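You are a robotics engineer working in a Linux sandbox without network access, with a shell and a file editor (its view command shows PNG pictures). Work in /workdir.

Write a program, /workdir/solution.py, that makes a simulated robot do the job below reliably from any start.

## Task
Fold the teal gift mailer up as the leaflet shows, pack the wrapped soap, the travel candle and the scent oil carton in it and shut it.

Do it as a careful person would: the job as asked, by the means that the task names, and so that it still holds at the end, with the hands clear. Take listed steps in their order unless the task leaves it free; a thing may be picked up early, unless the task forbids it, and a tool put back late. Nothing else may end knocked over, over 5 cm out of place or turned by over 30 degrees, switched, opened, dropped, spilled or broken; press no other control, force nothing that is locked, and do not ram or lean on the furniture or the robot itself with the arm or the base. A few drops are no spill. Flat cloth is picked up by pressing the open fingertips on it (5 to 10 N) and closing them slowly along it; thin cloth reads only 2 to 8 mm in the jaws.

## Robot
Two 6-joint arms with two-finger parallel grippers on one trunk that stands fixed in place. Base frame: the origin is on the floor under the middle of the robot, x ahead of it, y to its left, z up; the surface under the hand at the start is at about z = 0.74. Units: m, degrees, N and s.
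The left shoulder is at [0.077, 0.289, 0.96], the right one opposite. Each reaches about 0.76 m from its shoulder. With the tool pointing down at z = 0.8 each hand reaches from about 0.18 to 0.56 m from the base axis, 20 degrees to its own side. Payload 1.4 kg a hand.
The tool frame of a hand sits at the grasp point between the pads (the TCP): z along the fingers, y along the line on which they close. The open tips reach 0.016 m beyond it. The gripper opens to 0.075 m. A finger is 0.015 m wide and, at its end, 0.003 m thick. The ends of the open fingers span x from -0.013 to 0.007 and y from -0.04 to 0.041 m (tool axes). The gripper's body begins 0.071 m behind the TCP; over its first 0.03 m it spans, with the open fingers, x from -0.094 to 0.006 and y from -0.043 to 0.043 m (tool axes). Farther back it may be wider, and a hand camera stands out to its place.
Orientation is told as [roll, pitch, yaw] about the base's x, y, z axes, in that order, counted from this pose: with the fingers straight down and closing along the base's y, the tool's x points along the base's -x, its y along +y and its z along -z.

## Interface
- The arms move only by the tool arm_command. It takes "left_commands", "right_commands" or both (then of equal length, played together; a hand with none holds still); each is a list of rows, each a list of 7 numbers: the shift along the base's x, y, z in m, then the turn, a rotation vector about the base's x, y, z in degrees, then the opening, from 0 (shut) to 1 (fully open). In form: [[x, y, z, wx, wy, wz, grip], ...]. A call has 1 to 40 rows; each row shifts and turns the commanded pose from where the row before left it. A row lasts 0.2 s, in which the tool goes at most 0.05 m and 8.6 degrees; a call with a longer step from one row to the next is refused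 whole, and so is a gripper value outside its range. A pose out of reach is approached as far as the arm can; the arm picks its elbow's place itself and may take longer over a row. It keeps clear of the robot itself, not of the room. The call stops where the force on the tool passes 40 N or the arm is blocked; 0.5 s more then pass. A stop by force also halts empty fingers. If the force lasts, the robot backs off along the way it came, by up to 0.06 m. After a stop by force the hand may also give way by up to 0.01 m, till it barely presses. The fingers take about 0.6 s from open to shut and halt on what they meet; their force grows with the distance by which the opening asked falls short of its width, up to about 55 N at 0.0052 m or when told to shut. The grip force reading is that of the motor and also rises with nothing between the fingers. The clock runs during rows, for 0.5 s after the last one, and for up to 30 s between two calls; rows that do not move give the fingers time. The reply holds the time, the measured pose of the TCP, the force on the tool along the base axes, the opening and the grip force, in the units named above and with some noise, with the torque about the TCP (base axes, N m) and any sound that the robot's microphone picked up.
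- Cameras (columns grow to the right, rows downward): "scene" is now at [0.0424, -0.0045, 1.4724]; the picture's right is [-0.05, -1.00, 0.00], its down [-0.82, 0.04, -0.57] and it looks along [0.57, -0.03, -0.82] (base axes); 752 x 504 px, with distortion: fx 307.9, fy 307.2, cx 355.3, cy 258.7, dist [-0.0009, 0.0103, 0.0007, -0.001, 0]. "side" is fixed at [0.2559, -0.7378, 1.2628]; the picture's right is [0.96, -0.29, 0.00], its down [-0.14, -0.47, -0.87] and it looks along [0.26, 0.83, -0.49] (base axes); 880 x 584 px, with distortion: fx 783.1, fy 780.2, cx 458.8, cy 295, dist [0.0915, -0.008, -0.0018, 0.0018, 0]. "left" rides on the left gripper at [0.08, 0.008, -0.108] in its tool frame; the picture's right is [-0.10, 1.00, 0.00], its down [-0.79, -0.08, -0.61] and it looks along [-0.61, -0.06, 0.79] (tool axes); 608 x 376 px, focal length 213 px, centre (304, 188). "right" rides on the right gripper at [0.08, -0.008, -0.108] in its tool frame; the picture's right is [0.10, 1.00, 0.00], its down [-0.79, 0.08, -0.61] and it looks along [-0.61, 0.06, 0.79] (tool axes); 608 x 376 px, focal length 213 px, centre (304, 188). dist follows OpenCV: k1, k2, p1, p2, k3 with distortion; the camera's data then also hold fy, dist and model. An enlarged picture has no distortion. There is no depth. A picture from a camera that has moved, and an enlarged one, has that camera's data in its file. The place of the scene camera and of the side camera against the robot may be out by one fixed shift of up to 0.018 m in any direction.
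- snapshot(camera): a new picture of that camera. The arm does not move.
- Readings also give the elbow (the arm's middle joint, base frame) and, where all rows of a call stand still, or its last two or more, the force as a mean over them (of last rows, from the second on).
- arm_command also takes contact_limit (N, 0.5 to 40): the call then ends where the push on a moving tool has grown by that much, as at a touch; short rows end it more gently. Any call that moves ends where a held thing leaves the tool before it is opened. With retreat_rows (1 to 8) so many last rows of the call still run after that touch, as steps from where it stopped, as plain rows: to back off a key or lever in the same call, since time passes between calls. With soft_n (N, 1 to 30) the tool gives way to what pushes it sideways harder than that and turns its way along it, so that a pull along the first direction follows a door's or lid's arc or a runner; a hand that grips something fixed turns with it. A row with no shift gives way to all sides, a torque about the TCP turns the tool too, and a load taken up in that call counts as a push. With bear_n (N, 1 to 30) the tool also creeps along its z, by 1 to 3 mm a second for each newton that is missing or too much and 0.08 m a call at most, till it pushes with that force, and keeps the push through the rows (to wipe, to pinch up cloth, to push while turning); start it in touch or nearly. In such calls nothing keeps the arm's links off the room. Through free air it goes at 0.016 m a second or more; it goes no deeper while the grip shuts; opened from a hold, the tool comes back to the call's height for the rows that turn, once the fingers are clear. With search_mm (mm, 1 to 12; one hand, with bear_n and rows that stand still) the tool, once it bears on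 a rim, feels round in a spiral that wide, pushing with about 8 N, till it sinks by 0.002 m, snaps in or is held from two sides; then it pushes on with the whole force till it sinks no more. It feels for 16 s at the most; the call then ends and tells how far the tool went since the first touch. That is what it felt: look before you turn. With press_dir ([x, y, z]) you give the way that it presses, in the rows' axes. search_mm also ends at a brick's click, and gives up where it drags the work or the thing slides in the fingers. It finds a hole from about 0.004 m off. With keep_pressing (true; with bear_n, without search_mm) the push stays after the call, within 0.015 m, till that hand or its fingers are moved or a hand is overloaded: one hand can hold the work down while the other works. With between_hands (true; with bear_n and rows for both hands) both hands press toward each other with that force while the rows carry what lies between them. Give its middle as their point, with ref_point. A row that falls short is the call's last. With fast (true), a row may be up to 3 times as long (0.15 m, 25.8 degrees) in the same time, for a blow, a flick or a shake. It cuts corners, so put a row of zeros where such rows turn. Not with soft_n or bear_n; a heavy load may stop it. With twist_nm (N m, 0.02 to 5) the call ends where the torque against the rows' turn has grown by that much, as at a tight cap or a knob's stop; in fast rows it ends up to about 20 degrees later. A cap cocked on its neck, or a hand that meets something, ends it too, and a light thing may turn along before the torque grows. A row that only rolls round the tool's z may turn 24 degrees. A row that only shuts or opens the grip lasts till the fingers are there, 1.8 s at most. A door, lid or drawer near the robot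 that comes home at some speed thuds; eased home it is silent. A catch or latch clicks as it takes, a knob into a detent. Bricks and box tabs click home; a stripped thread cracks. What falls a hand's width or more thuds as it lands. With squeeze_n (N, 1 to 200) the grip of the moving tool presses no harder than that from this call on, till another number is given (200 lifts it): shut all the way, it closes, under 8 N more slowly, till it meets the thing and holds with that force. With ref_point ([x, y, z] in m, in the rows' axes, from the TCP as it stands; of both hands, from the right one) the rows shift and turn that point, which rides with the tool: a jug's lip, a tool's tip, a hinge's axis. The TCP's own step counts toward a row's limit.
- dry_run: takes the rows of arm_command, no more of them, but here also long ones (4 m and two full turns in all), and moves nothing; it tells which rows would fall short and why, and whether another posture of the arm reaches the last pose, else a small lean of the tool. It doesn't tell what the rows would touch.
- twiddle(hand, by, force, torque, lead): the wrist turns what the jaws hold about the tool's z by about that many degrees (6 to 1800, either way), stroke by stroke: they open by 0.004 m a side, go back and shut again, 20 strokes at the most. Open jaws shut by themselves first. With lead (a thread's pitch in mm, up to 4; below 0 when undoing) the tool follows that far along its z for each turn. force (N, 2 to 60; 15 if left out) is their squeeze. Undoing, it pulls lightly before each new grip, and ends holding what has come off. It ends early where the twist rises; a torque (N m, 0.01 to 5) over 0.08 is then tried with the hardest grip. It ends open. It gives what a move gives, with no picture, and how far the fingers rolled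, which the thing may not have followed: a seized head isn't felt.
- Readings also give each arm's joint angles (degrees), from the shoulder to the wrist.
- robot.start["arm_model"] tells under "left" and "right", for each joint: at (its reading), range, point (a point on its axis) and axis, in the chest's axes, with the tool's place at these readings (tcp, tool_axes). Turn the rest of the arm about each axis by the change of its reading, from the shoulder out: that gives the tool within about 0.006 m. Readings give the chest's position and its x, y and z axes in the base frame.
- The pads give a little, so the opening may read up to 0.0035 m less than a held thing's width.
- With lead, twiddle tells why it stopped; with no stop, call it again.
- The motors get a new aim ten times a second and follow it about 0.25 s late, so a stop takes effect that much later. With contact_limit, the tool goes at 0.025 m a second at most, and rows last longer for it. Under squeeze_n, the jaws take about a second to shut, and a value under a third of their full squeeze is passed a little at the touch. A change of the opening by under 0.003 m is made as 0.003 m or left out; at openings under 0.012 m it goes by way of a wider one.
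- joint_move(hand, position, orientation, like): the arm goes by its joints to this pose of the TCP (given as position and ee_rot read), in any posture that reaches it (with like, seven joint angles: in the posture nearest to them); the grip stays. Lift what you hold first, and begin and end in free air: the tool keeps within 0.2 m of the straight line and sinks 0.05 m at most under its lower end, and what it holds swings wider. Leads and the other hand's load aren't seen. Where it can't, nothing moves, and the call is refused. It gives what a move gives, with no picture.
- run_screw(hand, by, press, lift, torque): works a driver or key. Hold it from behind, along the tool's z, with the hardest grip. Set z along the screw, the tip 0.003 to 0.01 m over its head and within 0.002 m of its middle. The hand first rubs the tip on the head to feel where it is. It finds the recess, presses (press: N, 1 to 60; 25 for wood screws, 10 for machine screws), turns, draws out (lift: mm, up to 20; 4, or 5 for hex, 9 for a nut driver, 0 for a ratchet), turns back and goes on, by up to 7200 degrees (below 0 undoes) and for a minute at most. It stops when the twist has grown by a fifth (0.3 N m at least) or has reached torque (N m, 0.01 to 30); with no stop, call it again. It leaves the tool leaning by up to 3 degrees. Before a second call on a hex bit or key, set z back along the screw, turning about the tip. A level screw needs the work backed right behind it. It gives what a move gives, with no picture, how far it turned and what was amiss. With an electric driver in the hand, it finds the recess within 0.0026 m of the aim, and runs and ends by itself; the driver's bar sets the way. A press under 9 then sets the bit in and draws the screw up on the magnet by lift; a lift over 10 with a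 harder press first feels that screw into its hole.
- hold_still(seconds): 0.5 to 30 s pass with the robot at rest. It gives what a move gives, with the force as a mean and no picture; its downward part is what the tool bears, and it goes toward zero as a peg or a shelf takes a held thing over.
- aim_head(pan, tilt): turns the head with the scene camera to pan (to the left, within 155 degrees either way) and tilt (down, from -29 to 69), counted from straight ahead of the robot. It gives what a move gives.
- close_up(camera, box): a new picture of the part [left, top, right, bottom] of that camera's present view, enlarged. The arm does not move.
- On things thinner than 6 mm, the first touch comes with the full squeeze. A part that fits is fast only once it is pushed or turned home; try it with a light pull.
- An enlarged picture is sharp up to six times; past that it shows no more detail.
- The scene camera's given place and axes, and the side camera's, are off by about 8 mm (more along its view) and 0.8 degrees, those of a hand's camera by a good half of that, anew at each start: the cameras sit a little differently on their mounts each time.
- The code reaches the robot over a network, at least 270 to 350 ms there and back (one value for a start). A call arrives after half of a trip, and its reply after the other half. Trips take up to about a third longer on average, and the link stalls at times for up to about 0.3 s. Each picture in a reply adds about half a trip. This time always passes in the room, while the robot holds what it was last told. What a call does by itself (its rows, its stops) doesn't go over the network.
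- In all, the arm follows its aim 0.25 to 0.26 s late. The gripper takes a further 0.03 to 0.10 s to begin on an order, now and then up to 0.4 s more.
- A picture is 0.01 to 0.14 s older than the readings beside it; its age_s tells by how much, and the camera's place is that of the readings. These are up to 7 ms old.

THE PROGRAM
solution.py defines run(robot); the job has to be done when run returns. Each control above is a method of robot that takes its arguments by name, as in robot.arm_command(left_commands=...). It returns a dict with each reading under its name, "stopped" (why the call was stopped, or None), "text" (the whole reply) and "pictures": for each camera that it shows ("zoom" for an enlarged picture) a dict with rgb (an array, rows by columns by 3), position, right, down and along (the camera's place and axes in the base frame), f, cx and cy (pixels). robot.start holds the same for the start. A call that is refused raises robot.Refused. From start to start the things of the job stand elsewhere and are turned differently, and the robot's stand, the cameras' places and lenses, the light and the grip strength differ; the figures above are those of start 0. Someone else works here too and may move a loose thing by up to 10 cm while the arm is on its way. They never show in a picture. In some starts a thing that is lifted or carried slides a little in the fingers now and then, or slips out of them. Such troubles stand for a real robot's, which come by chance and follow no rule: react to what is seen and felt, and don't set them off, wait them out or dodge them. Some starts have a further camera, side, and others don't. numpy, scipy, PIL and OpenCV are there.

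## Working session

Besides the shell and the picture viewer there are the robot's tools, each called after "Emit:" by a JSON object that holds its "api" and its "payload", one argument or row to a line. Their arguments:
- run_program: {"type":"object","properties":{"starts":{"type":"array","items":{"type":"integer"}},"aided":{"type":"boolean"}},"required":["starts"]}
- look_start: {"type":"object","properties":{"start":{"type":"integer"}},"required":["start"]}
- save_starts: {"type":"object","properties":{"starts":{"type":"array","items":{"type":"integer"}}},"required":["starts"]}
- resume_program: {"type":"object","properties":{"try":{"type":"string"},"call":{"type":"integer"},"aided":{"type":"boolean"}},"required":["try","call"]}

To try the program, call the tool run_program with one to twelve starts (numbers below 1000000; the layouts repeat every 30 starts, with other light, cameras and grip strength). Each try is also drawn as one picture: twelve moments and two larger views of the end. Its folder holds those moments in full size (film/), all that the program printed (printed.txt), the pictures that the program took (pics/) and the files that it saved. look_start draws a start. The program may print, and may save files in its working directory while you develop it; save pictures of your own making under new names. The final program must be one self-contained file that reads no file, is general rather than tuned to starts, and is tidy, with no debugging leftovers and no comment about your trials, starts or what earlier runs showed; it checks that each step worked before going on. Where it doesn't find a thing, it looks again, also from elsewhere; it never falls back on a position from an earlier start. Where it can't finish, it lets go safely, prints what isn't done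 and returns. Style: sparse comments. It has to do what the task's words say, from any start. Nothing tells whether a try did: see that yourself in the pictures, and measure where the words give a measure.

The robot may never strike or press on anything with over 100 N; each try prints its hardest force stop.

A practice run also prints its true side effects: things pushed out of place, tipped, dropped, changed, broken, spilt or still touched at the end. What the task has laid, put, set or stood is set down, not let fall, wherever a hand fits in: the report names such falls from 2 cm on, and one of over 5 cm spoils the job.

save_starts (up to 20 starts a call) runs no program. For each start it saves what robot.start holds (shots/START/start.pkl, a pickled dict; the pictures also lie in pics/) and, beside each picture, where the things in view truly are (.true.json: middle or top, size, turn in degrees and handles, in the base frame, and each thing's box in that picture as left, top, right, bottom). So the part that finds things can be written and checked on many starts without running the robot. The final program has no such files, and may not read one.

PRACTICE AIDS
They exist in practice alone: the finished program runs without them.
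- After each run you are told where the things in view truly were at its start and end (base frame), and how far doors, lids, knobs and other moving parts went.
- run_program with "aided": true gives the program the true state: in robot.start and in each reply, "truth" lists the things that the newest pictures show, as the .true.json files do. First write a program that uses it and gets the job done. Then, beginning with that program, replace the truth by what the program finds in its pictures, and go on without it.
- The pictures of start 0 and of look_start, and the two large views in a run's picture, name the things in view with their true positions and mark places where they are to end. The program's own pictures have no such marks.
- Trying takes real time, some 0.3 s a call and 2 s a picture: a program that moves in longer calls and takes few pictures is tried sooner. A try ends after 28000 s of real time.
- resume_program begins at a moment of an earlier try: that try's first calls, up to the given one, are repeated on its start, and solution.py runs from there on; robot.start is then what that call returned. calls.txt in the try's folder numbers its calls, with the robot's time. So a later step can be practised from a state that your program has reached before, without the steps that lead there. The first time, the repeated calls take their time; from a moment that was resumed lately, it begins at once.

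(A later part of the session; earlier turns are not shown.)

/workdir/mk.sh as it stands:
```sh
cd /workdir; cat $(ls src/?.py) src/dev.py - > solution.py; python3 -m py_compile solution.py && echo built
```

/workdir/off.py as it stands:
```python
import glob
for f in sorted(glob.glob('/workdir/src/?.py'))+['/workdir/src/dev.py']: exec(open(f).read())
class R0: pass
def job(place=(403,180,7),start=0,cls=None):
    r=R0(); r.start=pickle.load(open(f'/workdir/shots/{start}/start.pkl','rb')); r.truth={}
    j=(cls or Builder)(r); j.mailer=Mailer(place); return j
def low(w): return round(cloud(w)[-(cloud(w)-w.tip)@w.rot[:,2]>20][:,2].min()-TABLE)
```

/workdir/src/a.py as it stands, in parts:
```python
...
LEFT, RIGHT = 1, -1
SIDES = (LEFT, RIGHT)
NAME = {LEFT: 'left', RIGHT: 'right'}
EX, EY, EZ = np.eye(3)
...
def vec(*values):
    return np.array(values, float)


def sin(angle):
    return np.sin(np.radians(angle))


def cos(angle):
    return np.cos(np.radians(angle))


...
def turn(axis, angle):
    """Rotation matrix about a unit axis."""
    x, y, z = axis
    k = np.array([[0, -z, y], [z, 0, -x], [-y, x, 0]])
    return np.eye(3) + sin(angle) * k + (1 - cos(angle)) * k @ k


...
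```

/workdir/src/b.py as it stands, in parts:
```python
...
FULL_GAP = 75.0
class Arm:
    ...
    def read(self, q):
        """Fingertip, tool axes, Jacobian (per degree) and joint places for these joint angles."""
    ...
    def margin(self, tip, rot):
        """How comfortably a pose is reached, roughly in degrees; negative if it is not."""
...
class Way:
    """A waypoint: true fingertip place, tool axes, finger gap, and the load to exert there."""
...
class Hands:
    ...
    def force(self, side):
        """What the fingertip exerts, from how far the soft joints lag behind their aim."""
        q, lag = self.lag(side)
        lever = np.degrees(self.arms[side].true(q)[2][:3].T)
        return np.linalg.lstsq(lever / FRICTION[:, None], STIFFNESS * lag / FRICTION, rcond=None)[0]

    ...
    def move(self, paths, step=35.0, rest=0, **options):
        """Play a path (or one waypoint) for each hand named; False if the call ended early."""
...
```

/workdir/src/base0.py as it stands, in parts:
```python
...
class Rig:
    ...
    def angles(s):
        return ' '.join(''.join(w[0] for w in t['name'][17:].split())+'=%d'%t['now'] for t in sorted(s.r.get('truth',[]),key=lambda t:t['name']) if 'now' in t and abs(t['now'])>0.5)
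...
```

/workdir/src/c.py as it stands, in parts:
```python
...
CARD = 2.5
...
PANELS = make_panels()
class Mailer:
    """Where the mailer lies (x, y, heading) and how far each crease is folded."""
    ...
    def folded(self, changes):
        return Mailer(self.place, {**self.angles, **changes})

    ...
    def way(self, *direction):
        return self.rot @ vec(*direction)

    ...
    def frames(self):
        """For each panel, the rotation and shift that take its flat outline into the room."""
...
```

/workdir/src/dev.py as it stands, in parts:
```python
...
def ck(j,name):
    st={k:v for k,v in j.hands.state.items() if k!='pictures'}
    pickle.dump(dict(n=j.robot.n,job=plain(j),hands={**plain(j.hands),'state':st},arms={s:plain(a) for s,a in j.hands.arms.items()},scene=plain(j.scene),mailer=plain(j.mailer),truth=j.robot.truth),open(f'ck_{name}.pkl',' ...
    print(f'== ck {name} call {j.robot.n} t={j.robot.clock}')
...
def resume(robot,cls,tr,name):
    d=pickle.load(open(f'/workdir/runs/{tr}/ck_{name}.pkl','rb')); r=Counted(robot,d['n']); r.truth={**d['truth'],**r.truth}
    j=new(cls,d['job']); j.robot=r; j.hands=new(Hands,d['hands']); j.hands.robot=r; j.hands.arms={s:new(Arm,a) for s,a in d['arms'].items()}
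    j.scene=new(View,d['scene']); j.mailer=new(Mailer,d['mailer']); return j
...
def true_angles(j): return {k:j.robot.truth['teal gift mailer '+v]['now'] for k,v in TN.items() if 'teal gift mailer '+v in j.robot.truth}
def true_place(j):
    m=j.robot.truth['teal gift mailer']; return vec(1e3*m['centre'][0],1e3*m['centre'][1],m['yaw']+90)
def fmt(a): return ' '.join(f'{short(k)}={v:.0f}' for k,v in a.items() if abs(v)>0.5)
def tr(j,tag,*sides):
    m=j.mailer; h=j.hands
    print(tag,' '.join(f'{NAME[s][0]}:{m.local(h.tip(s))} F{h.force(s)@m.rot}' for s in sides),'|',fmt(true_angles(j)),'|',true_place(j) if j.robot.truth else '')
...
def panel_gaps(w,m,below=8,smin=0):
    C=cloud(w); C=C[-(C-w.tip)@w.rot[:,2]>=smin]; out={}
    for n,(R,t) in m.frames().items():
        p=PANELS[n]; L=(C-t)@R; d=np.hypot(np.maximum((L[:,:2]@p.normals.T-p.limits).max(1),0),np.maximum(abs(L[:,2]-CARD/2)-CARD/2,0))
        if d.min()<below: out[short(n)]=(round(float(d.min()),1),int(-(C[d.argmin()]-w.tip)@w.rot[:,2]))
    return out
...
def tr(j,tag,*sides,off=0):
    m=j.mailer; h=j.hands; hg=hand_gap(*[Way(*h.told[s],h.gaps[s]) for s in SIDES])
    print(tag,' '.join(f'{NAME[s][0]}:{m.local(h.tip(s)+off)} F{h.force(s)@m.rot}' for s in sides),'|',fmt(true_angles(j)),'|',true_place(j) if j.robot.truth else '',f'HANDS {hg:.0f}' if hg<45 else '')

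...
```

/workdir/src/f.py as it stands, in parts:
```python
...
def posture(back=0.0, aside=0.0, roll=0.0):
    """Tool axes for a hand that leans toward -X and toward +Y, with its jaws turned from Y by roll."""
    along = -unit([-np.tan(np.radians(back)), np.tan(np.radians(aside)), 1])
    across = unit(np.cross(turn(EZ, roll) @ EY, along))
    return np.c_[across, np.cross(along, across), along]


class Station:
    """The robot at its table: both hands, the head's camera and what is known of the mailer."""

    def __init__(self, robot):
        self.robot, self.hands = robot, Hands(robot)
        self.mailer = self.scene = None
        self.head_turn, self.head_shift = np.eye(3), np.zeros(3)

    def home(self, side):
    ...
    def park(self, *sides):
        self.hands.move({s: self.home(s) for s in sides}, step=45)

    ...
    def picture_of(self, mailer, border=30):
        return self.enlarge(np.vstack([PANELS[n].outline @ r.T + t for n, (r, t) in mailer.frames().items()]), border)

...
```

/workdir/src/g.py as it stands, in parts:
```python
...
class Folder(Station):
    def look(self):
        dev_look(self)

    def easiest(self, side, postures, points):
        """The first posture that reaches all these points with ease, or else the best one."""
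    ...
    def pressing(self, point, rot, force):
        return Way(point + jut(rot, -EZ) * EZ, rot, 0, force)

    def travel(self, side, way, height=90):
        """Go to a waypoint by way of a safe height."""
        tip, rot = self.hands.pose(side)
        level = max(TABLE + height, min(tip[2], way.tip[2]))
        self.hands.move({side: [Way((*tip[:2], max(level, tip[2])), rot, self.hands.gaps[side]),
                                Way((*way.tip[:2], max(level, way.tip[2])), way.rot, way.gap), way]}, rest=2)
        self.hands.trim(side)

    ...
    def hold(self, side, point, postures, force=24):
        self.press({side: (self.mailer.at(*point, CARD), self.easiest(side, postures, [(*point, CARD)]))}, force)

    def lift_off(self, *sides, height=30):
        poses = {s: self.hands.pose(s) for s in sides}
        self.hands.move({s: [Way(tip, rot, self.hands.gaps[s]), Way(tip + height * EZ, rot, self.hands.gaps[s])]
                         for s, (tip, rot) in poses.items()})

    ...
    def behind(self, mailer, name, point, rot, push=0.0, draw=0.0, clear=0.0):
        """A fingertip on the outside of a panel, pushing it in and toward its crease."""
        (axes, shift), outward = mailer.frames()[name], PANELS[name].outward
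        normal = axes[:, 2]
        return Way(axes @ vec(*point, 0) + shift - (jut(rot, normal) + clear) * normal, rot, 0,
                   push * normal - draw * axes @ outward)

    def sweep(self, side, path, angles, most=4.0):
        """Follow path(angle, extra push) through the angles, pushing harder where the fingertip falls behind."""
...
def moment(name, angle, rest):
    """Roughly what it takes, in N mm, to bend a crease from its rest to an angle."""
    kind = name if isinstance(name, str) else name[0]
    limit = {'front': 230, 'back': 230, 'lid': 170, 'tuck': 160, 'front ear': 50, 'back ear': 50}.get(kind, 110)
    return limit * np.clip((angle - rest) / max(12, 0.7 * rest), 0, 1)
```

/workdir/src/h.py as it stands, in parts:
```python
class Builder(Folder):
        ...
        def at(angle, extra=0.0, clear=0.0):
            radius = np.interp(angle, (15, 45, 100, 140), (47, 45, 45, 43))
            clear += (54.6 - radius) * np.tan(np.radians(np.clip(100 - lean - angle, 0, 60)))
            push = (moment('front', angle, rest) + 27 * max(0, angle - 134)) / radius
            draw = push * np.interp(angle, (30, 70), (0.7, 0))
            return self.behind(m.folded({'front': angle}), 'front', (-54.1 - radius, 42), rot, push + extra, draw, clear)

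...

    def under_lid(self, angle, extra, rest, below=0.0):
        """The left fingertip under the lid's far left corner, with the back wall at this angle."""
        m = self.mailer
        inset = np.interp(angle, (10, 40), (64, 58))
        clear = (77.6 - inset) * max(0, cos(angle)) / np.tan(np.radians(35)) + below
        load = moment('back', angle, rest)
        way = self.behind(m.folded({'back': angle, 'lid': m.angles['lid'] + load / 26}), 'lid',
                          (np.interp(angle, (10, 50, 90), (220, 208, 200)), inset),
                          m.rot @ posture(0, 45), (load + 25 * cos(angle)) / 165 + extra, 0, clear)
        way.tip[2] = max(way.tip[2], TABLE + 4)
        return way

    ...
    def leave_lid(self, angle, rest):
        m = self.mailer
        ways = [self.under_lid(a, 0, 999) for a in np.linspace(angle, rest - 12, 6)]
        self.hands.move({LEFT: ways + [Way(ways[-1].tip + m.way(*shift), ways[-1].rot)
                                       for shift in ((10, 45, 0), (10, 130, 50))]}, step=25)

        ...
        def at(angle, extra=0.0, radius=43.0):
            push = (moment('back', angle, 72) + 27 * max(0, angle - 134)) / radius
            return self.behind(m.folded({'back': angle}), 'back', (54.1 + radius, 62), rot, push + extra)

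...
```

```bash
cd /workdir
tail -12 runs/027_start0/printed.txt | cut -c1-170; sh mk.sh <<'E'
def run(robot):
    j=resume(robot,Builder,'027_start0','pried'); h=j.hands; m=j.mailer
    j.park(*SIDES); j.look()
    rot=j.easiest(RIGHT,[(20,-35,90),(30,-40,90)],[(-98,-30,3)])
    up=m.folded({}).frames()['front']; p=up[0]@vec(-98,-30,CARD)+up[1]
    j.travel(RIGHT,j.pressing(p+8*EZ,rot,0*EZ))
    q=m.at(-98,-30,CARD)
    h.move({RIGHT:[j.pressing(q,rot,0*EZ),j.pressing(q,rot,-6*EZ)]},step=8)
    tr(j,'tilted',RIGHT); j.picture_of(m,45); T=j.robot.truth
    print(T['teal gift mailer'],T.get('teal gift mailer lid'),T.get('teal gift mailer tuck flap'))
    rest=0
    start=j.under_lid(0,0,999,10)
    j.travel(LEFT,Way(start.tip+m.way(5,60,4),start.rot),height=150)
    h.move({LEFT:Way(start.tip+4*EZ,start.rot)},step=15); tr(j,'under',LEFT)
    j.lift_off(RIGHT,height=40)
    j.hold(RIGHT,(-25,-30),[(30,-35,90)]); tr(j,'held',LEFT,RIGHT); ck(j,'under')
    j.sweep(LEFT,lambda a,extra:j.under_lid(a,extra,0),np.linspace(6,105,6),most=1)
    j.leave_lid(105,56); tr(j,'off',LEFT,RIGHT)
    j.lift_off(RIGHT); j.park(*SIDES); j.look(); ck(j,'raised')
E
```

```text
a63 l:[-77.6  57.9  34.1] F[ 3.1 -0.5  3.7] | front=58 | [402. 169.   4.] 
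a75 l:[-62.9  57.6  41.5] F[ 3.3 -0.9  1.7] | front=75 | [403. 170.   4.] 
a87 l:[-52.5  57.3  43.3] F[ 2.6 -0.5  1.7] | front=86 | [403. 170.   4.] 
a99 l:[-47.7  57.   42.2] F[ 3.6 -0.4 -0.4] | front=92 | [403. 170.   4.] 
a111 l:[-44.   56.9  38.9] F[ 4.5 -0.2 -2.5] | front=98 | [403. 170.   4.] 
a123 l:[-46.2  58.   30.3] F[ 3.7  0.1 -2.2] | front=96 | [403. 170.   4.] 
a134 l:[-49.4  59.9  21.4] F[ 3.1  0.3 -1.6] | front=92 | [403. 170.   4.] 
a140 l:[-50.4  61.8  14.3] F[ 2.6  0.2 -2.2] | front=93 | [403. 170.   4.] 
a148 l:[-62.2  67.8   1.4] F[ 1.4  0.5 -1.7] | front=88 | [403. 170.   4.] 
off l:[-54.9  54.9  93.8] F[-0.9  0.3  2.4] r:[ 21.2 -50.4   0.4] F[ -0.4   0.  -22.9] | front=52 | [406. 171.   2.] 
look 79 [415.7 191.6   2.4] 0.9 301 | front=52 | [ 9.7 20.6  0.4]
== ck front call 79 t=179.3
built
```

Emit:
{"api": "resume_program", "payload": {
  "try": "027_start0",
  "call": 57,
  "aided": true
}}

```text
start 0: the program ran to its end; ended at 183 s after 19 calls; force stops 0; side effects: none; picture: runs/032_start0/film.png
truly, at the start (base frame, m): teal gift mailer middle [0.413, 0.13, 0.741], turned -81.0 degrees; wrapped soap middle [0.474, -0.154, 0.759], turned 101.0 degrees; teal gift mailer inside top [0.417, 0.131, 0.743], turned -81.0 degrees; travel candle middle [0.385, -0.163, 0.761], turned 98.0 degrees; scent oil carton middle [0.302, -0.182, 0.761], turned 93.0 degrees; teal gift mailer front wall middle [0.332, 0.117, 0.741], turned to 0.0 degrees (shut 90.0, open 0.0); teal gift mailer left front ear middle [0.316, 0.23, 0.741], turned to -0.0 degrees (shut 90.0, open 0.0); teal gift mailer right front ear middle [0.351, 0.005, 0.741], turned to -0.0 degrees (shut 90.0, open 0.0); teal gift mailer left outer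 wall middle [0.394, 0.249, 0.741], turned to -0.0 degrees (shut 90.0, open 0.0); teal gift mailer right outer wall middle [0.431, 0.01, 0.741], turned to -0.0 degrees (shut 90.0, open 0.0); teal gift mailer left wall top middle [0.389, 0.28, 0.741], turned to 0.0 degrees (shut 90.0, open 0.0); gift goods board middle [0.385, -0.167, 0.744], turned 98.0 degrees; teal gift mailer back wall middle [0.493, 0.143, 0.741], turned to -0.0 degrees (shut 90.0, open 0.0); teal gift mailer right wall top middle [0.436, -0.02, 0.741], turned to 0.0 degrees (shut 90.0, open 0.0); teal gift mailer left inner wall middle [0.385, 0.31, 0.741], turned to 0.0 degrees (shut 90.0, open 0.0); teal gift mailer left back ear middle [0.474, 0.254, 0.741], turned to 0.0 degrees (shut 90.0, open 0.0)
truly, at the end (base frame, m): teal gift mailer middle [0.39, 0.158, 0.741], turned -83.0 degrees; wrapped soap middle [0.474, -0.154, 0.759], turned 101.0 degrees; teal gift mailer inside top [0.394, 0.158, 0.743], turned -83.0 degrees; travel candle middle [0.385, -0.163, 0.761], turned 98.0 degrees; scent oil carton middle [0.302, -0.182, 0.761], turned 93.0 degrees; teal gift mailer left inner wall middle [0.366, 0.338, 0.742], turned to -0.0 degrees (shut 90.0, open 0.0); teal gift mailer left front ear middle [0.296, 0.26, 0.747], turned to 0.0 degrees (shut 90.0, open 0.0); teal gift mailer left wall top middle [0.37, 0.308, 0.742], turned to 0.1 degrees (shut 90.0, open 0.0); teal gift mailer left outer wall middle [0.374, 0.278, 0.742], turned to 0.2 degrees (shut 90.0, open 0.0); teal gift mailer left back ear middle [0.455, 0.28, 0.742], turned to 0.1 degrees (shut 90.0, open 0.0); teal gift mailer front wall middle [0.31, 0.147, 0.747], turned to 11.1 degrees (shut 90.0, open 0.0); gift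 goods board middle [0.385, -0.167, 0.744], turned 98.0 degrees; teal gift mailer left lid wing middle [0.538, 0.28, 0.742], turned to 0.0 degrees (shut 90.0, open 0.0); teal gift mailer back wall middle [0.471, 0.168, 0.742], turned to 0.0 degrees (shut 90.0, open 0.0); teal gift mailer lid middle [0.55, 0.178, 0.742], turned to -0.0 degrees (shut 90.0, open 0.0)
truly, parts that move: teal gift mailer front wall turns from 90 (shut) to 0 (open) degrees: 0 at the start, 0 to 22.3 on the way, 11.1 at the end; teal gift mailer left front ear turns from 90 (shut) to 0 (open) degrees: -0 at the start, -0 to -0 on the way, 0 at the end; teal gift mailer right front ear turns from 90 (shut) to 0 (open) degrees: -0 at the start, -0 to -0 on the way, 0 at the end; teal gift mailer left outer wall turns from 90 (shut) to 0 (open) degrees: -0 at the start, -0 to 0.2 on the way, 0.2 at the end; teal gift mailer right outer wall turns from 90 (shut) to 0 (open) degrees: -0 at the start, -0 to 0.3 on the way, 0.3 at the end; teal gift mailer left wall top turns from 90 (shut) to 0 (open) degrees: 0 at the start, 0 to 0.1 on the way, 0.1 at the end; teal gift mailer back wall turns from 90 (shut) to 0 (open) degrees: -0 at the start, -1.9 to -0 on the way, 0 at the end; teal gift mailer right wall top turns from 90 (shut) to 0 (open) degrees: 0 at the start, -0.1 to 0 on the way, -0.1 at the end
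look 59 [409.  188.9   6.5] 0.9 306 | front=22 | [ 9.  20.9  0.5]
   posture -1 (20, -35, 90) 18.6
tilted r:[-95.6 -26.   11.2] F[ 0.4  0.5 -7.2] | front=14 | [393. 167.   8.] 
{'name': 'teal gift mailer', 'centre': [0.393, 0.167, 0.755], 'size': [0.186, 0.108, 0.003], 'yaw': -82.0, 'tilt': 14, 'foot_top_z': [0.74, 0.77]} {'name': 'teal gift mailer lid', 'centre': [0.56, 0.185, 0.742], 'moves': 'turns', 'axis': [0.1, -0.99, 0.0], 'pivot': [0.508, 0.179, 0.742], 'now': -0.0, 'shut_open': [90.0, 0.0]} None
under l:[176.7  66.    5.9] F[-1.2 -0.4  0.5] | front=1 back=-2 tuck=1 | [395. 165.   7.] 
   posture -1 (30, -35, 90) 39.0
held l:[176.2  65.2   5.2] F[-1.3 -0.1  0.8] r:[-33.6 -34.1   7.3] F[  2.4   1.8 -29.1] | front=11 tuck=1 | [391. 159.   7.] 
== ck under call 67 t=160.9
  a26 extra 0.0 lag [35.2  3.5  2.5] l:[171.9  57.3  59.8] F[-1.   0.6  0.9] | front=11 tuck=1 | [391. 159.   7.] 
  a46 extra 0.0 lag [ 7.3  3.2 -2.4] l:[166.   54.8 108.4] F[-3.4  1.2  1.5] | front=11 tuck=1 | [391. 159.   7.] 
  a65 extra 0.0 lag [9.4 0.5 1.2] l:[113.2  57.5 136.8] F[-0.2  0.   0.3] | front=11 tuck=1 | [391. 159.   7.] 
  a85 extra 0.0 lag [10.7  1.5  4. ] l:[ 52.5  56.5 144.5] F[-0.2  0.9  0.9] | front=11 tuck=1 | [391. 159.   7.] 
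  a105 extra 0.0 lag [9.8 1.8 4.9] l:[  0.5  56.2 135.8] F[0.2 1.4 1.2] | front=11 tuck=1 | [391. 159.   7.] 
off l:[192.3 187.  105.6] F[-2.1  0.6  1.5] r:[-33.5 -34.1   7.3] F[  2.4   1.7 -29. ] | front=11 tuck=1 | [391. 159.   7.] 
look 76 [399.3 178.3   8. ] 1.0 324 | front=11 tuck=1 | [ 9.3 20.3  1. ]
== ck raised call 76 t=182.4
```

```bash
cd /workdir && python3 - <<'E'
from off import *
j=job()
for pl in ((400,180),(430,250),(400,310),(400,90),(370,180)):
  for hd in (0,10,20,30,40):
    m=Mailer((*pl,hd)); out=[]
    for side,pt,po in ((LEFT,(222,110,6),(0,45,0)),(LEFT,(222,110,6),(15,45,0)),(LEFT,(222,62,6),(0,45,0)),(LEFT,(222,62,6),(15,45,0)),(LEFT,(54,58,150),(0,45,0)),(LEFT,(16,62,22),(0,42,0)),(RIGHT,(-25,-30,6),(30,-35,90)),(RIGHT,(-22,-125,6),(0,-40,0)),(RIGHT,(-22,-125,6),(20,-40,0)),(LEFT,(-112,42,3),(15,20,-90)),(RIGHT,(32,-5,6),(20,-45,90)),(LEFT,(-80,50,3),(0,0,-90)),(RIGHT,(0,-215,6),(0,-45,0)),(LEFT,(0,215,6),(0,45,0))):
        out.append(round(j.hands.arms[side].margin(m.at(*pt),m.rot@posture(*po))))
    print(pl,hd,out)
E
```

```text
(400, 180) 0 [-16, -8, -16, -6, 16, 44, 30, 40, 25, 15, 53, 43, 46, 16]
(400, 180) 10 [-11, -4, -9, 10, 29, 46, 37, 51, 44, 10, 47, 44, 44, 25]
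(400, 180) 20 [-2, 35, -1, 37, 42, 36, 46, 28, 55, 3, 39, 40, 7, 1]
(400, 180) 30 [32, 45, 32, 47, 43, 27, 57, -4, 41, -6, 27, 31, -11, -20]
(400, 180) 40 [44, 47, 45, 50, 35, 20, 52, -12, 5, -12, 7, 24, -18, -37]
(430, 250) 0 [-23, -18, -22, -15, -4, 26, 38, 47, 40, 22, 13, 36, 49, -8]
(430, 250) 10 [-19, -11, -19, -9, 12, 40, 41, 23, 54, 18, -4, 46, 28, 12]
(430, 250) 20 [-13, -3, -12, -8, 27, 46, 40, -4, 35, 17, -3, 48, -7, 16]
(430, 250) 30 [-5, 25, -4, 28, 40, 42, 36, -13, -11, 9, -6, 46, -20, -5]
(430, 250) 40 [21, 45, 22, 47, 45, 35, 28, -21, -9, 3, -9, 39, -29, -22]
(400, 310) 0 [-18, -16, -17, -14, -11, 20, 12, 40, 25, 10, -3, 24, 52, -11]
(400, 310) 10 [-15, -12, -15, -9, 3, 31, 19, 15, 44, 10, -5, 37, 31, -1]
(400, 310) 20 [-11, -5, -12, -3, 16, 36, 20, -5, 28, 3, -7, 38, -6, 1]
(400, 310) 30 [-7, 10, -6, 20, 29, 27, 17, -13, -2, -6, -10, 31, -18, -20]
(400, 310) 40 [-7, 39, 6, 42, 35, 20, 6, -21, -9, -12, -13, 24, -29, -37]
(400, 90) 0 [-15, -4, -14, -3, 31, 46, 27, 40, 25, 15, 68, 44, 43, 34]
(400, 90) 10 [-5, 25, -5, 26, 44, 47, 35, 49, 44, 10, 60, 44, 43, 25]
(400, 90) 20 [24, 47, 22, 49, 46, 36, 44, 42, 50, 3, 53, 40, 17, 1]
(400, 90) 30 [45, 50, 46, 53, 43, 27, 55, 11, 47, -6, 48, 31, -6, -20]
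(400, 90) 40 [46, 53, 48, 56, 35, 20, 43, -5, 29, -12, 39, 24, -11, -37]
(370, 180) 0 [-11, -3, -11, -1, 20, 44, 16, 26, 10, 0, 56, 29, 36, 20]
(370, 180) 10 [-5, 24, -3, 31, 32, 32, 23, 45, 29, -3, 55, 29, 44, 10]
(370, 180) 20 [16, 43, 21, 45, 38, 21, 32, 42, 51, -12, 49, 25, 30, -14]
(370, 180) 30 [43, 45, 44, 47, 35, 12, 43, 8, 51, -21, 39, 16, -7, -35]
(370, 180) 40 [43, 47, 45, 49, 35, 5, 54, -8, 28, -27, 26, 9, -13, -37]
```

```bash
cd /workdir
python3 - <<'E'
from off import *
j=job()
def clamp(m,name,pt,psi,gap=0):
    (ax,sh),p=m.frames()[name],PANELS[name]
    z=-(ax@turn(EZ,psi)@p.outward); y=ax[:,2]*np.sign(p.outward[1] or 1)*-1*-1
    x=np.cross(y,z)
    if x@m.way(-1,0,0)<0: x,y=-x,-y
    return Way(ax@vec(*pt,CARD/2)+sh,np.c_[x,y,z],gap)
W=('wing',LEFT)
for pl in ((400,180,7),(430,250,7),(400,310,7),(400,90,7),(430,250,15)):
  for w,psi in ((40,0),(40,15),(50,0),(50,15),(50,25)):
    out=[]
    for th in (8,20,35,50,65,80):
        m=Mailer(pl).folded({'back':th,W:w}); c=clamp(m,W,(165,102),psi)
        out.append((round(j.hands.arms[LEFT].margin(c.tip,c.rot)),low(c)))
    print(pl,w,psi,out)
E
```

```text
(400, 180, 7) 40 0 [(15, 37), (36, 57), (33, 58), (30, 45), (26, 28), (11, 10)]
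(400, 180, 7) 40 15 [(36, 34), (34, 38), (31, 25), (28, 10), (-4, -5), (-40, -26)]
(400, 180, 7) 50 0 [(25, 43), (46, 62), (44, 75), (42, 58), (32, 37), (2, 14)]
(400, 180, 7) 50 15 [(47, 40), (45, 53), (43, 38), (32, 20), (-3, 1), (-54, -2)]
(400, 180, 7) 50 25 [(48, 37), (47, 30), (36, 14), (3, -2), (-29, -22), (-54, -43)]
(430, 250, 7) 40 0 [(-6, 37), (-2, 57), (31, 58), (26, 45), (20, 28), (14, 10)]
(430, 250, 7) 40 15 [(25, 34), (31, 38), (26, 25), (21, 10), (7, -5), (-31, -26)]
(430, 250, 7) 50 0 [(-5, 43), (21, 62), (41, 75), (36, 58), (31, 37), (18, 14)]
(430, 250, 7) 50 15 [(34, 40), (41, 53), (37, 38), (33, 20), (9, 1), (-39, -2)]
(430, 250, 7) 50 25 [(44, 37), (41, 30), (37, 14), (16, -2), (-16, -22), (-50, -43)]
(400, 310, 7) 40 0 [(-6, 37), (-2, 57), (30, 58), (23, 45), (15, 28), (6, 10)]
(400, 310, 7) 40 15 [(15, 34), (28, 38), (21, 25), (14, 10), (7, -5), (-46, -26)]
(400, 310, 7) 50 0 [(-3, 43), (17, 62), (38, 75), (31, 58), (24, 37), (15, 14)]
(400, 310, 7) 50 15 [(30, 40), (38, 53), (32, 38), (24, 20), (16, 1), (-44, -2)]
(400, 310, 7) 50 25 [(41, 37), (36, 30), (29, 14), (23, -2), (-16, -22), (-108, -43)]
(400, 90, 7) 40 0 [(36, 37), (39, 57), (39, 58), (40, 45), (32, 28), (-1, 10)]
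(400, 90, 7) 40 15 [(41, 34), (41, 38), (42, 25), (19, 10), (-10, -5), (-44, -26)]
(400, 90, 7) 50 0 [(38, 43), (50, 62), (51, 75), (45, 58), (28, 37), (-4, 14)]
(400, 90, 7) 50 15 [(52, 40), (53, 53), (47, 38), (23, 20), (-8, 1), (-59, -2)]
(400, 90, 7) 50 25 [(56, 37), (53, 30), (28, 14), (-1, -2), (-33, -22), (-60, -43)]
(430, 250, 15) 40 0 [(-2, 37), (30, 57), (32, 58), (29, 45), (25, 28), (17, 10)]
(430, 250, 15) 40 15 [(36, 34), (33, 38), (30, 25), (26, 10), (0, -5), (-32, -26)]
(430, 250, 15) 50 0 [(2, 43), (39, 62), (43, 75), (41, 58), (37, 37), (8, 14)]
(430, 250, 15) 50 15 [(46, 40), (44, 53), (42, 38), (37, 20), (1, 1), (-44, -2)]
(430, 250, 15) 50 25 [(47, 37), (45, 30), (41, 14), (9, -2), (-21, -22), (-55, -43)]
```

```bash
cd /workdir && python3 - <<'E'
from off import *
j=job()
def slant(az,el):
    d=vec(-sin(az)*cos(el),cos(az)*cos(el),sin(el)); return posture(np.degrees(np.arctan2(-d[0],d[2])),np.degrees(np.arctan2(d[1],d[2])),0)
for pl in ((400,180,7),(430,250,7),(400,310,7),(400,90,7),(430,250,15)):
  for az,el in ((10,20),(20,20),(30,20),(10,30),(20,30),(30,30)):
    out=[]
    m=Mailer(pl)
    for pt in ((150,150,28),(150,70,28),(130,70,75),(54,70,106),(-7,70,87)):
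        w=Way(m.at(*pt),m.rot@slant(az,el))
        out.append(round(j.hands.arms[LEFT].margin(w.tip,w.rot)))
    print(pl,az,el,out,low(Way(m.at(150,70,28),w.rot)))
E
```

```text
(400, 180, 7) 10 20 [0, 18, 18, 18, 18] 0
(400, 180, 7) 20 20 [18, 21, 21, 20, 19] -25
(400, 180, 7) 30 20 [21, 27, 27, 26, 24] -35
(400, 180, 7) 10 30 [13, 28, 28, 28, 28] 31
(400, 180, 7) 20 30 [28, 30, 30, 30, 24] 13
(400, 180, 7) 30 30 [31, 36, 35, 35, 20] -1
(430, 250, 7) 10 20 [-10, -3, -1, 13, 20] 0
(430, 250, 7) 20 20 [-2, 18, 18, 18, 18] -25
(430, 250, 7) 30 20 [19, 23, 22, 21, 19] -35
(430, 250, 7) 10 30 [-7, -3, 1, 23, 29] 31
(430, 250, 7) 20 30 [0, 29, 28, 28, 28] 13
(430, 250, 7) 30 30 [29, 32, 32, 30, 29] -1
(400, 310, 7) 10 20 [-19, -15, -19, -5, 1] 0
(400, 310, 7) 20 20 [-12, 18, 18, 18, 20] -25
(400, 310, 7) 30 20 [18, 19, 19, 18, 19] -35
(400, 310, 7) 10 30 [-12, -4, -11, 7, 15] 31
(400, 310, 7) 20 30 [-4, 22, 26, 28, 24] 13
(400, 310, 7) 30 30 [22, 29, 29, 28, 20] -1
(400, 90, 7) 10 20 [18, 21, 21, 21, 21] 0
(400, 90, 7) 20 20 [21, 28, 28, 28, 27] -25
(400, 90, 7) 30 20 [28, 37, 37, 33, 15] -35
(400, 90, 7) 10 30 [28, 30, 30, 31, 29] 31
(400, 90, 7) 20 30 [31, 36, 36, 36, 24] 13
(400, 90, 7) 30 30 [36, 43, 44, 40, 20] -1
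(430, 250, 15) 10 20 [-9, 18, 18, 18, 19] 0
(430, 250, 15) 20 20 [18, 20, 20, 19, 18] -25
(430, 250, 15) 30 20 [20, 26, 26, 24, 23] -35
(430, 250, 15) 10 30 [-3, 21, 28, 28, 28] 31
(430, 250, 15) 20 30 [28, 30, 30, 29, 28] 13
(430, 250, 15) 30 30 [30, 35, 34, 33, 25] -1
```

```bash
cd /workdir && python3 - <<'E'
from off import *
j=job()
def slant(az,el): return turn(EZ,az)@posture(0,90-el,0)
for pl in ((400,180,7),(430,250,7),(400,310,7),(400,90,7)):
  for az,el in ((20,18),(25,18),(30,18),(25,25),(30,25)):
    out=[]
    m=Mailer(pl)
    for pt in ((130,150,28),(160,70,28),(130,70,75),(54,70,106),(-7,70,87)):
        w=Way(m.at(*pt),m.rot@slant(az,el))
        out.append(round(j.hands.arms[LEFT].margin(w.tip,w.rot)))
    print(pl,az,el,out,low(Way(m.at(150,70,28),w.rot)))
m=Mailer((400,180,7))
for r in (106,130):
 for az,el in ((25,20),(15,25)):
  for th in (15,30,50,70,90,105,120):
    for wing in (0,15,25,35,45):
        mm=m.folded({'back':th,('wing',LEFT):wing})
        w=j.behind(mm,'lid',(54.1+r,72),m.rot@slant(az,el),clear=1.5)
        g=panel_gaps(w,mm,0.7,8)
        if not g: break
    print(r,az,el,th,'wing',wing,g,end=' | ')
  print()
E
```

```text
(400, 180, 7) 20 18 [16, 18, 18, 17, 16] 12
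(400, 180, 7) 25 18 [16, 21, 20, 19, 16] 12
(400, 180, 7) 30 18 [18, 24, 24, 22, 14] 12
(400, 180, 7) 25 25 [23, 27, 27, 26, 18] 23
(400, 180, 7) 30 25 [25, 30, 29, 28, 16] 23
(430, 250, 7) 20 18 [-4, 16, 16, 16, 17] 12
(430, 250, 7) 25 18 [13, 18, 17, 16, 16] 12
(430, 250, 7) 30 18 [16, 20, 19, 18, 16] 12
(430, 250, 7) 25 25 [19, 24, 24, 23, 23] 23
(430, 250, 7) 30 25 [23, 26, 26, 25, 24] 23
(400, 310, 7) 20 18 [-11, -2, 12, 14, 16] 12
(400, 310, 7) 25 18 [-4, 16, 16, 17, 16] 12
(400, 310, 7) 30 18 [2, 17, 16, 16, 14] 12
(400, 310, 7) 25 25 [-2, 23, 23, 23, 18] 23
(400, 310, 7) 30 25 [14, 24, 23, 23, 16] 23
(400, 90, 7) 20 18 [18, 25, 25, 25, 19] 12
(400, 90, 7) 25 18 [21, 29, 29, 29, 16] 12
(400, 90, 7) 30 18 [24, 34, 34, 34, 14] 12
(400, 90, 7) 25 25 [27, 34, 34, 34, 18] 23
(400, 90, 7) 30 25 [30, 38, 38, 37, 16] 23
106 25 20 15 wing 45 {'lid': (0.0, 8), 'Lwi': (0.0, 12)} | 106 25 20 30 wing 45 {'lid': (0.0, 9), 'Lwi': (0.0, 15)} | 106 25 20 50 wing 45 {'lid': (0.0, 8), 'Lwi': (0.0, 17)} | 106 25 20 70 wing 45 {'lid': (0.0, 15), 'Lwi': (0.0, 15)} | 106 25 20 90 wing 45 {'lid': (0.0, 9), 'Lwi': (0.0, 21)} | 106 25 20 105 wing 45 {'lid': (0.0, 8), 'Lwi': (0.0, 18)} | 106 25 20 120 wing 45 {'lid': (0.0, 8), 'Lwi': (0.0, 17)} | 
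106 15 25 15 wing 45 {'lid': (0.0, 9), 'Lwi': (0.0, 11)} | 106 15 25 30 wing 45 {'lid': (0.0, 9), 'Lwi': (0.0, 15)} | 106 15 25 50 wing 45 {'lid': (0.0, 9), 'Lwi': (0.0, 12)} | 106 15 25 70 wing 45 {'lid': (0.0, 9), 'Lwi': (0.0, 12)} | 106 15 25 90 wing 45 {'lid': (0.0, 8), 'Lwi': (0.0, 12)} | 106 15 25 105 wing 45 {'lid': (0.0, 8), 'Lwi': (0.0, 11)} | 106 15 25 120 wing 45 {'lid': (0.0, 9), 'Lwi': (0.0, 12)} | 
130 25 20 15 wing 45 {'lid': (0.0, 8), 'Lwi': (0.0, 12)} | 130 25 20 30 wing 45 {'lid': (0.0, 9), 'Lwi': (0.0, 15)} | 130 25 20 50 wing 45 {'lid': (0.0, 8), 'Lwi': (0.0, 17)} | 130 25 20 70 wing 45 {'lid': (0.0, 15), 'Lwi': (0.0, 15)} | 130 25 20 90 wing 45 {'lid': (0.0, 9), 'Lwi': (0.0, 21)} | 130 25 20 105 wing 45 {'lid': (0.0, 8), 'Lwi': (0.0, 18)} | 130 25 20 120 wing 45 {'lid': (0.0, 8), 'Lwi': (0.0, 18)} | 
130 15 25 15 wing 45 {'lid': (0.0, 9), 'Lwi': (0.0, 11)} | 130 15 25 30 wing 45 {'lid': (0.0, 9), 'Lwi': (0.0, 15)} | 130 15 25 50 wing 45 {'lid': (0.0, 9), 'Lwi': (0.0, 12)} | 130 15 25 70 wing 45 {'lid': (0.0, 9), 'Lwi': (0.0, 12)} | 130 15 25 90 wing 45 {'lid': (0.0, 8), 'Lwi': (0.0, 12)} | 130 15 25 105 wing 45 {'lid': (0.0, 8), 'Lwi': (0.0, 11)} | 130 15 25 120 wing 45 {'lid': (0.0, 9), 'Lwi': (0.0, 11)} | 
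```

```bash
cd /workdir && python3 - <<'E'
s=open('src/h.py').read()
i=s.index("    def under_lid(")
s=s[:i]+'''    def behind_lid(self, angle, extra=0.0, rest=999.0, slid=0.0):
        """The left fingertip behind the lid, with the back wall at this angle; slid takes it down onto the wall."""
        m, radius = self.mailer, 106 - 63 * slid
        rot = m.rot @ slant(np.interp(angle, (60, 110), (25, 10)), np.interp(angle, (60, 110), (22, 33)) + 27 * slid)
        push = (moment('back', angle, rest) + 27 * max(0, angle - 134)) / radius
        return self.behind(m.folded({'back': angle}), 'back', (54.1 + radius, 76 - 14 * slid), rot, push + extra)

    def lift_lid(self):
        """Press the bent front flap flat: that tips the rest of the blank up, and a finger gets under the lid."""
        m, hands = self.mailer, self.hands
        rot = self.easiest(RIGHT, [(20, -35, 90), (30, -40, 90)], [(-98, -30, 3)])
        spot = m.at(-98, -30, CARD)
        self.travel(RIGHT, self.pressing(spot + (10 + 44 * sin(m.angles['front'])) * EZ, rot, 0 * EZ))
        hands.move({RIGHT: [self.pressing(spot, rot, 0 * EZ), self.pressing(spot, rot, -5 * EZ)]}, step=8)
        rot = m.rot @ slant(25, 24)
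        self.travel(LEFT, Way(m.at(120, 160, 17), rot), height=120)
        hands.move({LEFT: Way(m.at(157, 78, 17), rot)}, step=15)
        tr(self, 'under', LEFT, RIGHT)
        self.lift_off(RIGHT)

    def raise_back(self):
        self.hold(RIGHT, (-25, -30), [(30, -35, 90), (35, -40, 90)])
        tr(self, 'held', LEFT, RIGHT)
        self.sweep(LEFT, lambda a, extra: self.behind_lid(a, extra, 0), np.linspace(10, 105, 5), most=1)
        self.hands.move({LEFT: [self.behind_lid(a, 0, 56) for a in (90, 75, 60, 45)]})
        self.lift_off(RIGHT, height=15)

    def overfold_back(self, peak):
        m, rest = self.mailer, self.mailer.angles['back']
        self.hold(RIGHT, (-15, -122), [(0, -40, 0), (10, -45, 0)], 27)
        self.look()
        self.sweep(LEFT, lambda a, extra: self.behind_lid(a, extra, rest), np.linspace(rest, 126, 4), most=1)
        for k in (0.25, 0.5, 0.75, 1):
            self.hands.move({LEFT: self.behind_lid(124, 0, 68, k)}, step=15)
            tr(self, f'slid {k}', LEFT)
        self.sweep(LEFT, lambda a, extra: self.behind_lid(a, extra, 68, 1), [124, 134, (134 + peak) / 2, peak])
        ways = [self.behind_lid(a, 0, 86, 1) for a in (140, 130, 115, 100, 85)]
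        self.hands.move({LEFT: ways + [Way(ways[-1].tip + m.way(*shift), ways[-1].rot)
                                       for shift in ((25, 0, 0), (25, 120, 60))]}, step=18)
        tr(self, 'off', LEFT, RIGHT)
'''
open('src/h.py','w').write(s)
s=open('src/f.py').read()
s=s.replace('''class Station:''','''def slant(toward, rise):
    """Tool axes for a low hand that comes from +Y, swung toward -X and raised over the table."""
    return turn(EZ, toward) @ posture(0, 90 - rise)


class Station:''')
open('src/f.py','w').write(s)
E
sh mk.sh <<'E'
def run(robot):
    j=resume(robot,Builder,'027_start0','pried'); h=j.hands; m=j.mailer
    j.park(*SIDES); j.look()
    j.lift_lid(); j.raise_back(); j.look(); ck(j,'raised')
    j.overfold_back(152)
    j.lift_off(RIGHT); j.park(*SIDES); j.look(); ck(j,'back')
E
```

```text
built
```

Emit:
{"api": "resume_program", "payload": {
  "try": "027_start0",
  "call": 57,
  "aided": true
}}

```text
start 0: the program ran to its end; ended at 215 s after 31 calls; force stops 1, the hardest at 40 N; side effects: none; picture: runs/033_start0/film.png
truly, at the start (base frame, m): teal gift mailer middle [0.413, 0.13, 0.741], turned -81.0 degrees; wrapped soap middle [0.474, -0.154, 0.759], turned 101.0 degrees; teal gift mailer inside top [0.417, 0.131, 0.743], turned -81.0 degrees; travel candle middle [0.385, -0.163, 0.761], turned 98.0 degrees; scent oil carton middle [0.302, -0.182, 0.761], turned 93.0 degrees; teal gift mailer front wall middle [0.332, 0.117, 0.741], turned to 0.0 degrees (shut 90.0, open 0.0); teal gift mailer left front ear middle [0.316, 0.23, 0.741], turned to -0.0 degrees (shut 90.0, open 0.0); teal gift mailer right front ear middle [0.351, 0.005, 0.741], turned to -0.0 degrees (shut 90.0, open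 0.0); teal gift mailer left outer wall middle [0.394, 0.249, 0.741], turned to -0.0 degrees (shut 90.0, open 0.0); teal gift mailer right outer wall middle [0.431, 0.01, 0.741], turned to -0.0 degrees (shut 90.0, open 0.0); teal gift mailer left wall top middle [0.389, 0.28, 0.741], turned to 0.0 degrees (shut 90.0, open 0.0); gift goods board middle [0.385, -0.167, 0.744], turned 98.0 degrees; teal gift mailer back wall middle [0.493, 0.143, 0.741], turned to -0.0 degrees (shut 90.0, open 0.0); teal gift mailer right wall top middle [0.436, -0.02, 0.741], turned to 0.0 degrees (shut 90.0, open 0.0); teal gift mailer left inner wall middle [0.385, 0.31, 0.741], turned to 0.0 degrees (shut 90.0, open 0.0); teal gift mailer left back ear middle [0.474, 0.254, 0.741], turned to 0.0 degrees (shut 90.0, open 0.0)
truly, at the end (base frame, m): teal gift mailer middle [0.401, 0.144, 0.742], turned -90.0 degrees; wrapped soap middle [0.474, -0.154, 0.759], turned 101.0 degrees; teal gift mailer inside top [0.405, 0.144, 0.743], turned -90.0 degrees; travel candle middle [0.385, -0.163, 0.761], turned 98.0 degrees; scent oil carton middle [0.302, -0.182, 0.761], turned 93.0 degrees; teal gift mailer left front ear middle [0.322, 0.258, 0.749], turned to 0.0 degrees (shut 90.0, open 0.0); teal gift mailer left inner wall middle [0.402, 0.327, 0.742], turned to -0.0 degrees (shut 90.0, open 0.0); teal gift mailer left wall top middle [0.401, 0.296, 0.742], turned to 0.1 degrees (shut 90.0, open 0.0); teal gift mailer left outer wall middle [0.401, 0.265, 0.742], turned to 0.3 degrees (shut 90.0, open 0.0); teal gift mailer left back ear middle [0.481, 0.257, 0.742], turned to 0.1 degrees (shut 90.0, open 0.0); teal gift mailer front wall middle [0.321, 0.145, 0.749], turned to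 17.0 degrees (shut 90.0, open 0.0); gift goods board middle [0.385, -0.167, 0.744], turned 98.0 degrees; teal gift mailer left lid wing middle [0.563, 0.245, 0.746], turned to 14.0 degrees (shut 90.0, open 0.0); teal gift mailer back wall middle [0.482, 0.144, 0.742], turned to -0.0 degrees (shut 90.0, open 0.0)
truly, parts that move: teal gift mailer front wall turns from 90 (shut) to 0 (open) degrees: 0 at the start, 0 to 22.3 on the way, 17 at the end; teal gift mailer left front ear turns from 90 (shut) to 0 (open) degrees: -0 at the start, -0 to -0 on the way, 0 at the end; teal gift mailer right front ear turns from 90 (shut) to 0 (open) degrees: -0 at the start, -0 to 0.4 on the way, 0.4 at the end; teal gift mailer left outer wall turns from 90 (shut) to 0 (open) degrees: -0 at the start, -0 to 0.3 on the way, 0.3 at the end; teal gift mailer right outer wall turns from 90 (shut) to 0 (open) degrees: -0 at the start, -0 to 1.5 on the way, -0 at the end; teal gift mailer left wall top turns from 90 (shut) to 0 (open) degrees: 0 at the start, 0 to 0.1 on the way, 0.1 at the end; teal gift mailer back wall turns from 90 (shut) to 0 (open) degrees: -0 at the start, -0 to 8.5 on the way, -0 at the end; teal gift mailer right wall top turns from 90 (shut) to 0 (open) degrees: 0 at the start, -0.1 to 0.2 on the way, 0.2 at the end
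look 59 [409.  188.9   6.5] 0.9 306 | front=22 | [ 9.  20.9  0.5]
   posture -1 (20, -35, 90) 18.6
under l:[156.3  80.6  16.8] F[ 0.6 -1.1 -0.3] r:[-95.5 -27.3  11. ] F[ 0.4  0.8 -6.5] | front=14 | [397. 162.   5.] 
   posture -1 (30, -35, 90) 39.0
held l:[155.9  80.   14.1] F[ 0.4 -0.6  0.5] r:[-29.7 -31.5   7.4] F[  1.2   0.9 -27.1] | front=17 back=8 lid=1 Lwi=11 Rou=1 | [403. 148.  -1.] 
  ! 67 arm_command stopped in row 6 (right hand): the force on the tool passed its limit at 40 N (the readings are from after the stop); the commanded pose is now the measured one []
look 70 [412.4 173.   -0.1] 0.4 118 | front=17 Lwi=14 Rou=1 | [ 9.4 24.   0.9]
== ck raised call 70 t=167.3
   posture -1 (0, -40, 0) 50.0
  ! 71 arm_command None ['right hand out of reach, approached as far as the arm can: row 3 (row 3: the arm is stretched; short by 0.008 m and 1.0 degrees)']
look 74 [410.  163.8   0.3] 0.8 281 | front=17 Lwi=14 | [10.  20.8  0.3]
  a42 extra 0.0 lag [ 4.1  5.  -5.8] l:[133.5  71.   72.8] F[0.3 0.4 0.4] | front=17 Lwi=14 | [400. 143.   0.] 
  a84 extra 0.0 lag [8.3 4.3 1.8] l:[ 65.6  71.7 103.9] F[0.3 0.5 0.1] | front=17 Lwi=14 | [400. 143.   0.] 
  a126 extra 0.0 lag [9.5 1.  6.6] l:[-11.8  75.   84.6] F[ 0.6  0.4 -0.2] | front=17 Lwi=14 | [400. 143.   0.] 
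slid 0.25 l:[-4.1 72.6 73. ] F[ 0.3 -0.1 -0.5] | front=17 Lwi=14 | [400. 143.   0.] 
slid 0.5 l:[-0.7 68.5 60.5] F[-0.1  0.1 -0.4] | front=17 Lwi=14 | [400. 143.   0.] 
slid 0.75 l:[ 0.8 66.2 46. ] F[-0.2 -0.1 -0.5] | front=17 Lwi=14 | [400. 143.   0.] 
slid 1 l:[-4.4 63.2 30. ] F[-0.1  0.3  0. ] | front=17 Lwi=14 | [400. 143.   0.] 
  a134 extra 0.0 lag [37.3 -3.6 14.4] l:[-8.6 65.6 22.1] F[0.  0.3 0.2] | front=17 Lwi=14 | [400. 143.   0.] 
  a143 extra 0.0 lag [ 68.  -10.   23.8] l:[-45.   72.    7.6] F[ 0.   0.3 -0. ] | front=17 Lwi=14 | [400. 143.   0.] 
  a152 extra 0.0 lag [ 67.7 -11.9  21.5] l:[-49.5  73.9   3.9] F[-2.5 -0.4 -7.1] | front=17 Lwi=14 | [400. 143.   0.] 
off l:[ 91.2 181.3 103.6] F[0.1 0.1 0.1] r:[  -7.8 -103.9    1.1] F[ -0.1  -2.5 -26.6] | front=17 Lwi=14 | [400. 143.   0.] 
look 88 [410.3 165.    0.4] 0.9 319 | front=17 Lwi=14 | [ 9.3 21.   0.4]
== ck back call 88 t=214.6
```

```bash
cd /workdir && python3 - <<'E'
s=open('src/h.py').read()
i=s.index("    def lift_lid(")
k=s.index("    def overfold_back(")
s=s[:i]+'''    def scoop(self, point, roll=0.0, force=(0, 0, 0)):
        """The open left hand, lying low, with its lower fingertip at a point."""
        rot = self.mailer.rot @ slant(25, 22) @ turn(EZ, roll)
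        return Way(point + rot[:, 1] * FULL_GAP / 2 * np.sign(rot[2, 1]), rot, FULL_GAP, force)

    def raise_back(self):
        """Pressing the bent front flap flat tips the rest of the blank up, and a finger gets under the lid."""
        m, hands = self.mailer, self.hands
        rot = self.easiest(RIGHT, [(20, -35, 90), (30, -40, 90)], [(-98, -30, 3)])
        spot = m.at(-98, -30, CARD)
        self.travel(RIGHT, self.pressing(spot + (10 + 44 * sin(m.angles['front'])) * EZ, rot, 0 * EZ))
        hands.move({RIGHT: [self.pressing(spot, rot, 0 * EZ), self.pressing(spot, rot, -8 * EZ)]}, step=8)
        self.travel(LEFT, self.scoop(m.at(120, 165, 17)), height=150)
        hands.move({LEFT: [self.scoop(m.at(145, 110, 17)), self.scoop(m.at(157, 85, 25))]}, step=15)
        tr(self, 'under', LEFT, RIGHT)
        self.lift_off(RIGHT)
        self.hold(RIGHT, (-25, -30), [(30, -35, 90), (35, -40, 90)], 16)
        tr(self, 'held', LEFT, RIGHT)

        def at(angle, extra=0.0):
            normal = m.way(-sin(angle), 0, cos(angle))
            return self.scoop(m.at(54 + 104 * cos(angle), 85, 104 * sin(angle)), -0.55 * (angle - 14), 2 * normal)

        for a in (30, 50, 70, 90):
            hands.move({LEFT: at(a)}, step=15)
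            tr(self, f'a{a}', LEFT, RIGHT)
        ways = [at(a) for a in (75, 60, 45, 30)]
        hands.move({LEFT: ways + [Way(ways[-1].tip + m.way(-25, 100, 30), ways[-1].rot, FULL_GAP)]}, step=20)
        self.lift_off(RIGHT, height=15)

'''+s[k:]
s=s.replace('''        self.look()
        self.sweep(LEFT, lambda a, extra: self.behind_lid(a, extra, rest), np''','''        self.look()
        start = self.behind_lid(rest - 14)
        self.travel(LEFT, Way(start.tip - 90 * start.rot[:, 2], start.rot))
        self.hands.move({LEFT: start}, step=20)
        tr(self, 'behind', LEFT, RIGHT)
        self.sweep(LEFT, lambda a, extra: self.behind_lid(a, extra, rest), np''').replace("(10, -45, 0)], 27)\n        self.look()\n        start = self.behind_lid","(10, -45, 0)], 22)\n        self.look()\n        start = self.behind_lid")
open('src/h.py','w').write(s)
s=open('src/dev.py').read()
s=s.replace('''F{h.force(s)@m.rot}' for s in sides),'|',fmt(true_angles(j)),'|',true_place(j) if j.robot.truth else '',f'HANDS''','''F{h.force(s)@m.rot} R{np.linalg.norm(h.state[NAME[s]+"_contact_force"]):.0f}' for s in sides),'|',fmt(true_angles(j)),'|',true_place(j) if j.robot.truth else '',f'HANDS''')
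open('src/dev.py','w').write(s)
E
python3 - <<'E'
from off import *
j=job(); m=j.mailer
for a in (14,50,90):
  for sg in (1,-1):
    w=j.scoop(m.at(54+104*cos(a),85,104*sin(a)),sg*0.55*(a-14)); print(a,sg,(w.rot[:,1]*np.sign(w.rot[2,1]))@m.rot,round(j.hands.arms[LEFT].margin(w.tip,w.rot)),low(w),panel_gaps(w,m.folded({'back':a,('wing',LEFT):25}),3,20))
E
```

```text
14 1 [ 0.2 -0.3  0.9] 24 27 {'Lwi': (0.0, 21)}
14 -1 [ 0.2 -0.3  0.9] 24 27 {'Lwi': (0.0, 21)}
50 1 [-0.2 -0.5  0.9] 24 79 {'Lwi': (0.0, 20)}
50 -1 [ 0.5 -0.2  0.9] 23 56 {'Lwi': (0.0, 29)}
90 1 [-0.5 -0.5  0.7] 24 88 {'Lwi': (0.0, 21)}
90 -1 [0.7 0.  0.7] 22 57 {'Lwi': (0.0, 21)}
```

```bash
cd /workdir && sed -i 's/-0.55 \* (angle - 14), 2 \* normal/0.55 * angle + 7, 2 * normal/; s/def scoop(self, point, roll=0.0/def scoop(self, point, roll=15.0/' src/h.py && sh mk.sh <<'E'
def run(robot):
    j=resume(robot,Builder,'027_start0','pried'); h=j.hands; m=j.mailer
    j.park(*SIDES); j.look()
    j.raise_back(); j.look(); ck(j,'raised')
    if m.angles['back']<20: return
    j.overfold_back(152)
    j.lift_off(RIGHT); j.park(*SIDES); j.look(); ck(j,'back')
E
```

```text
built
```

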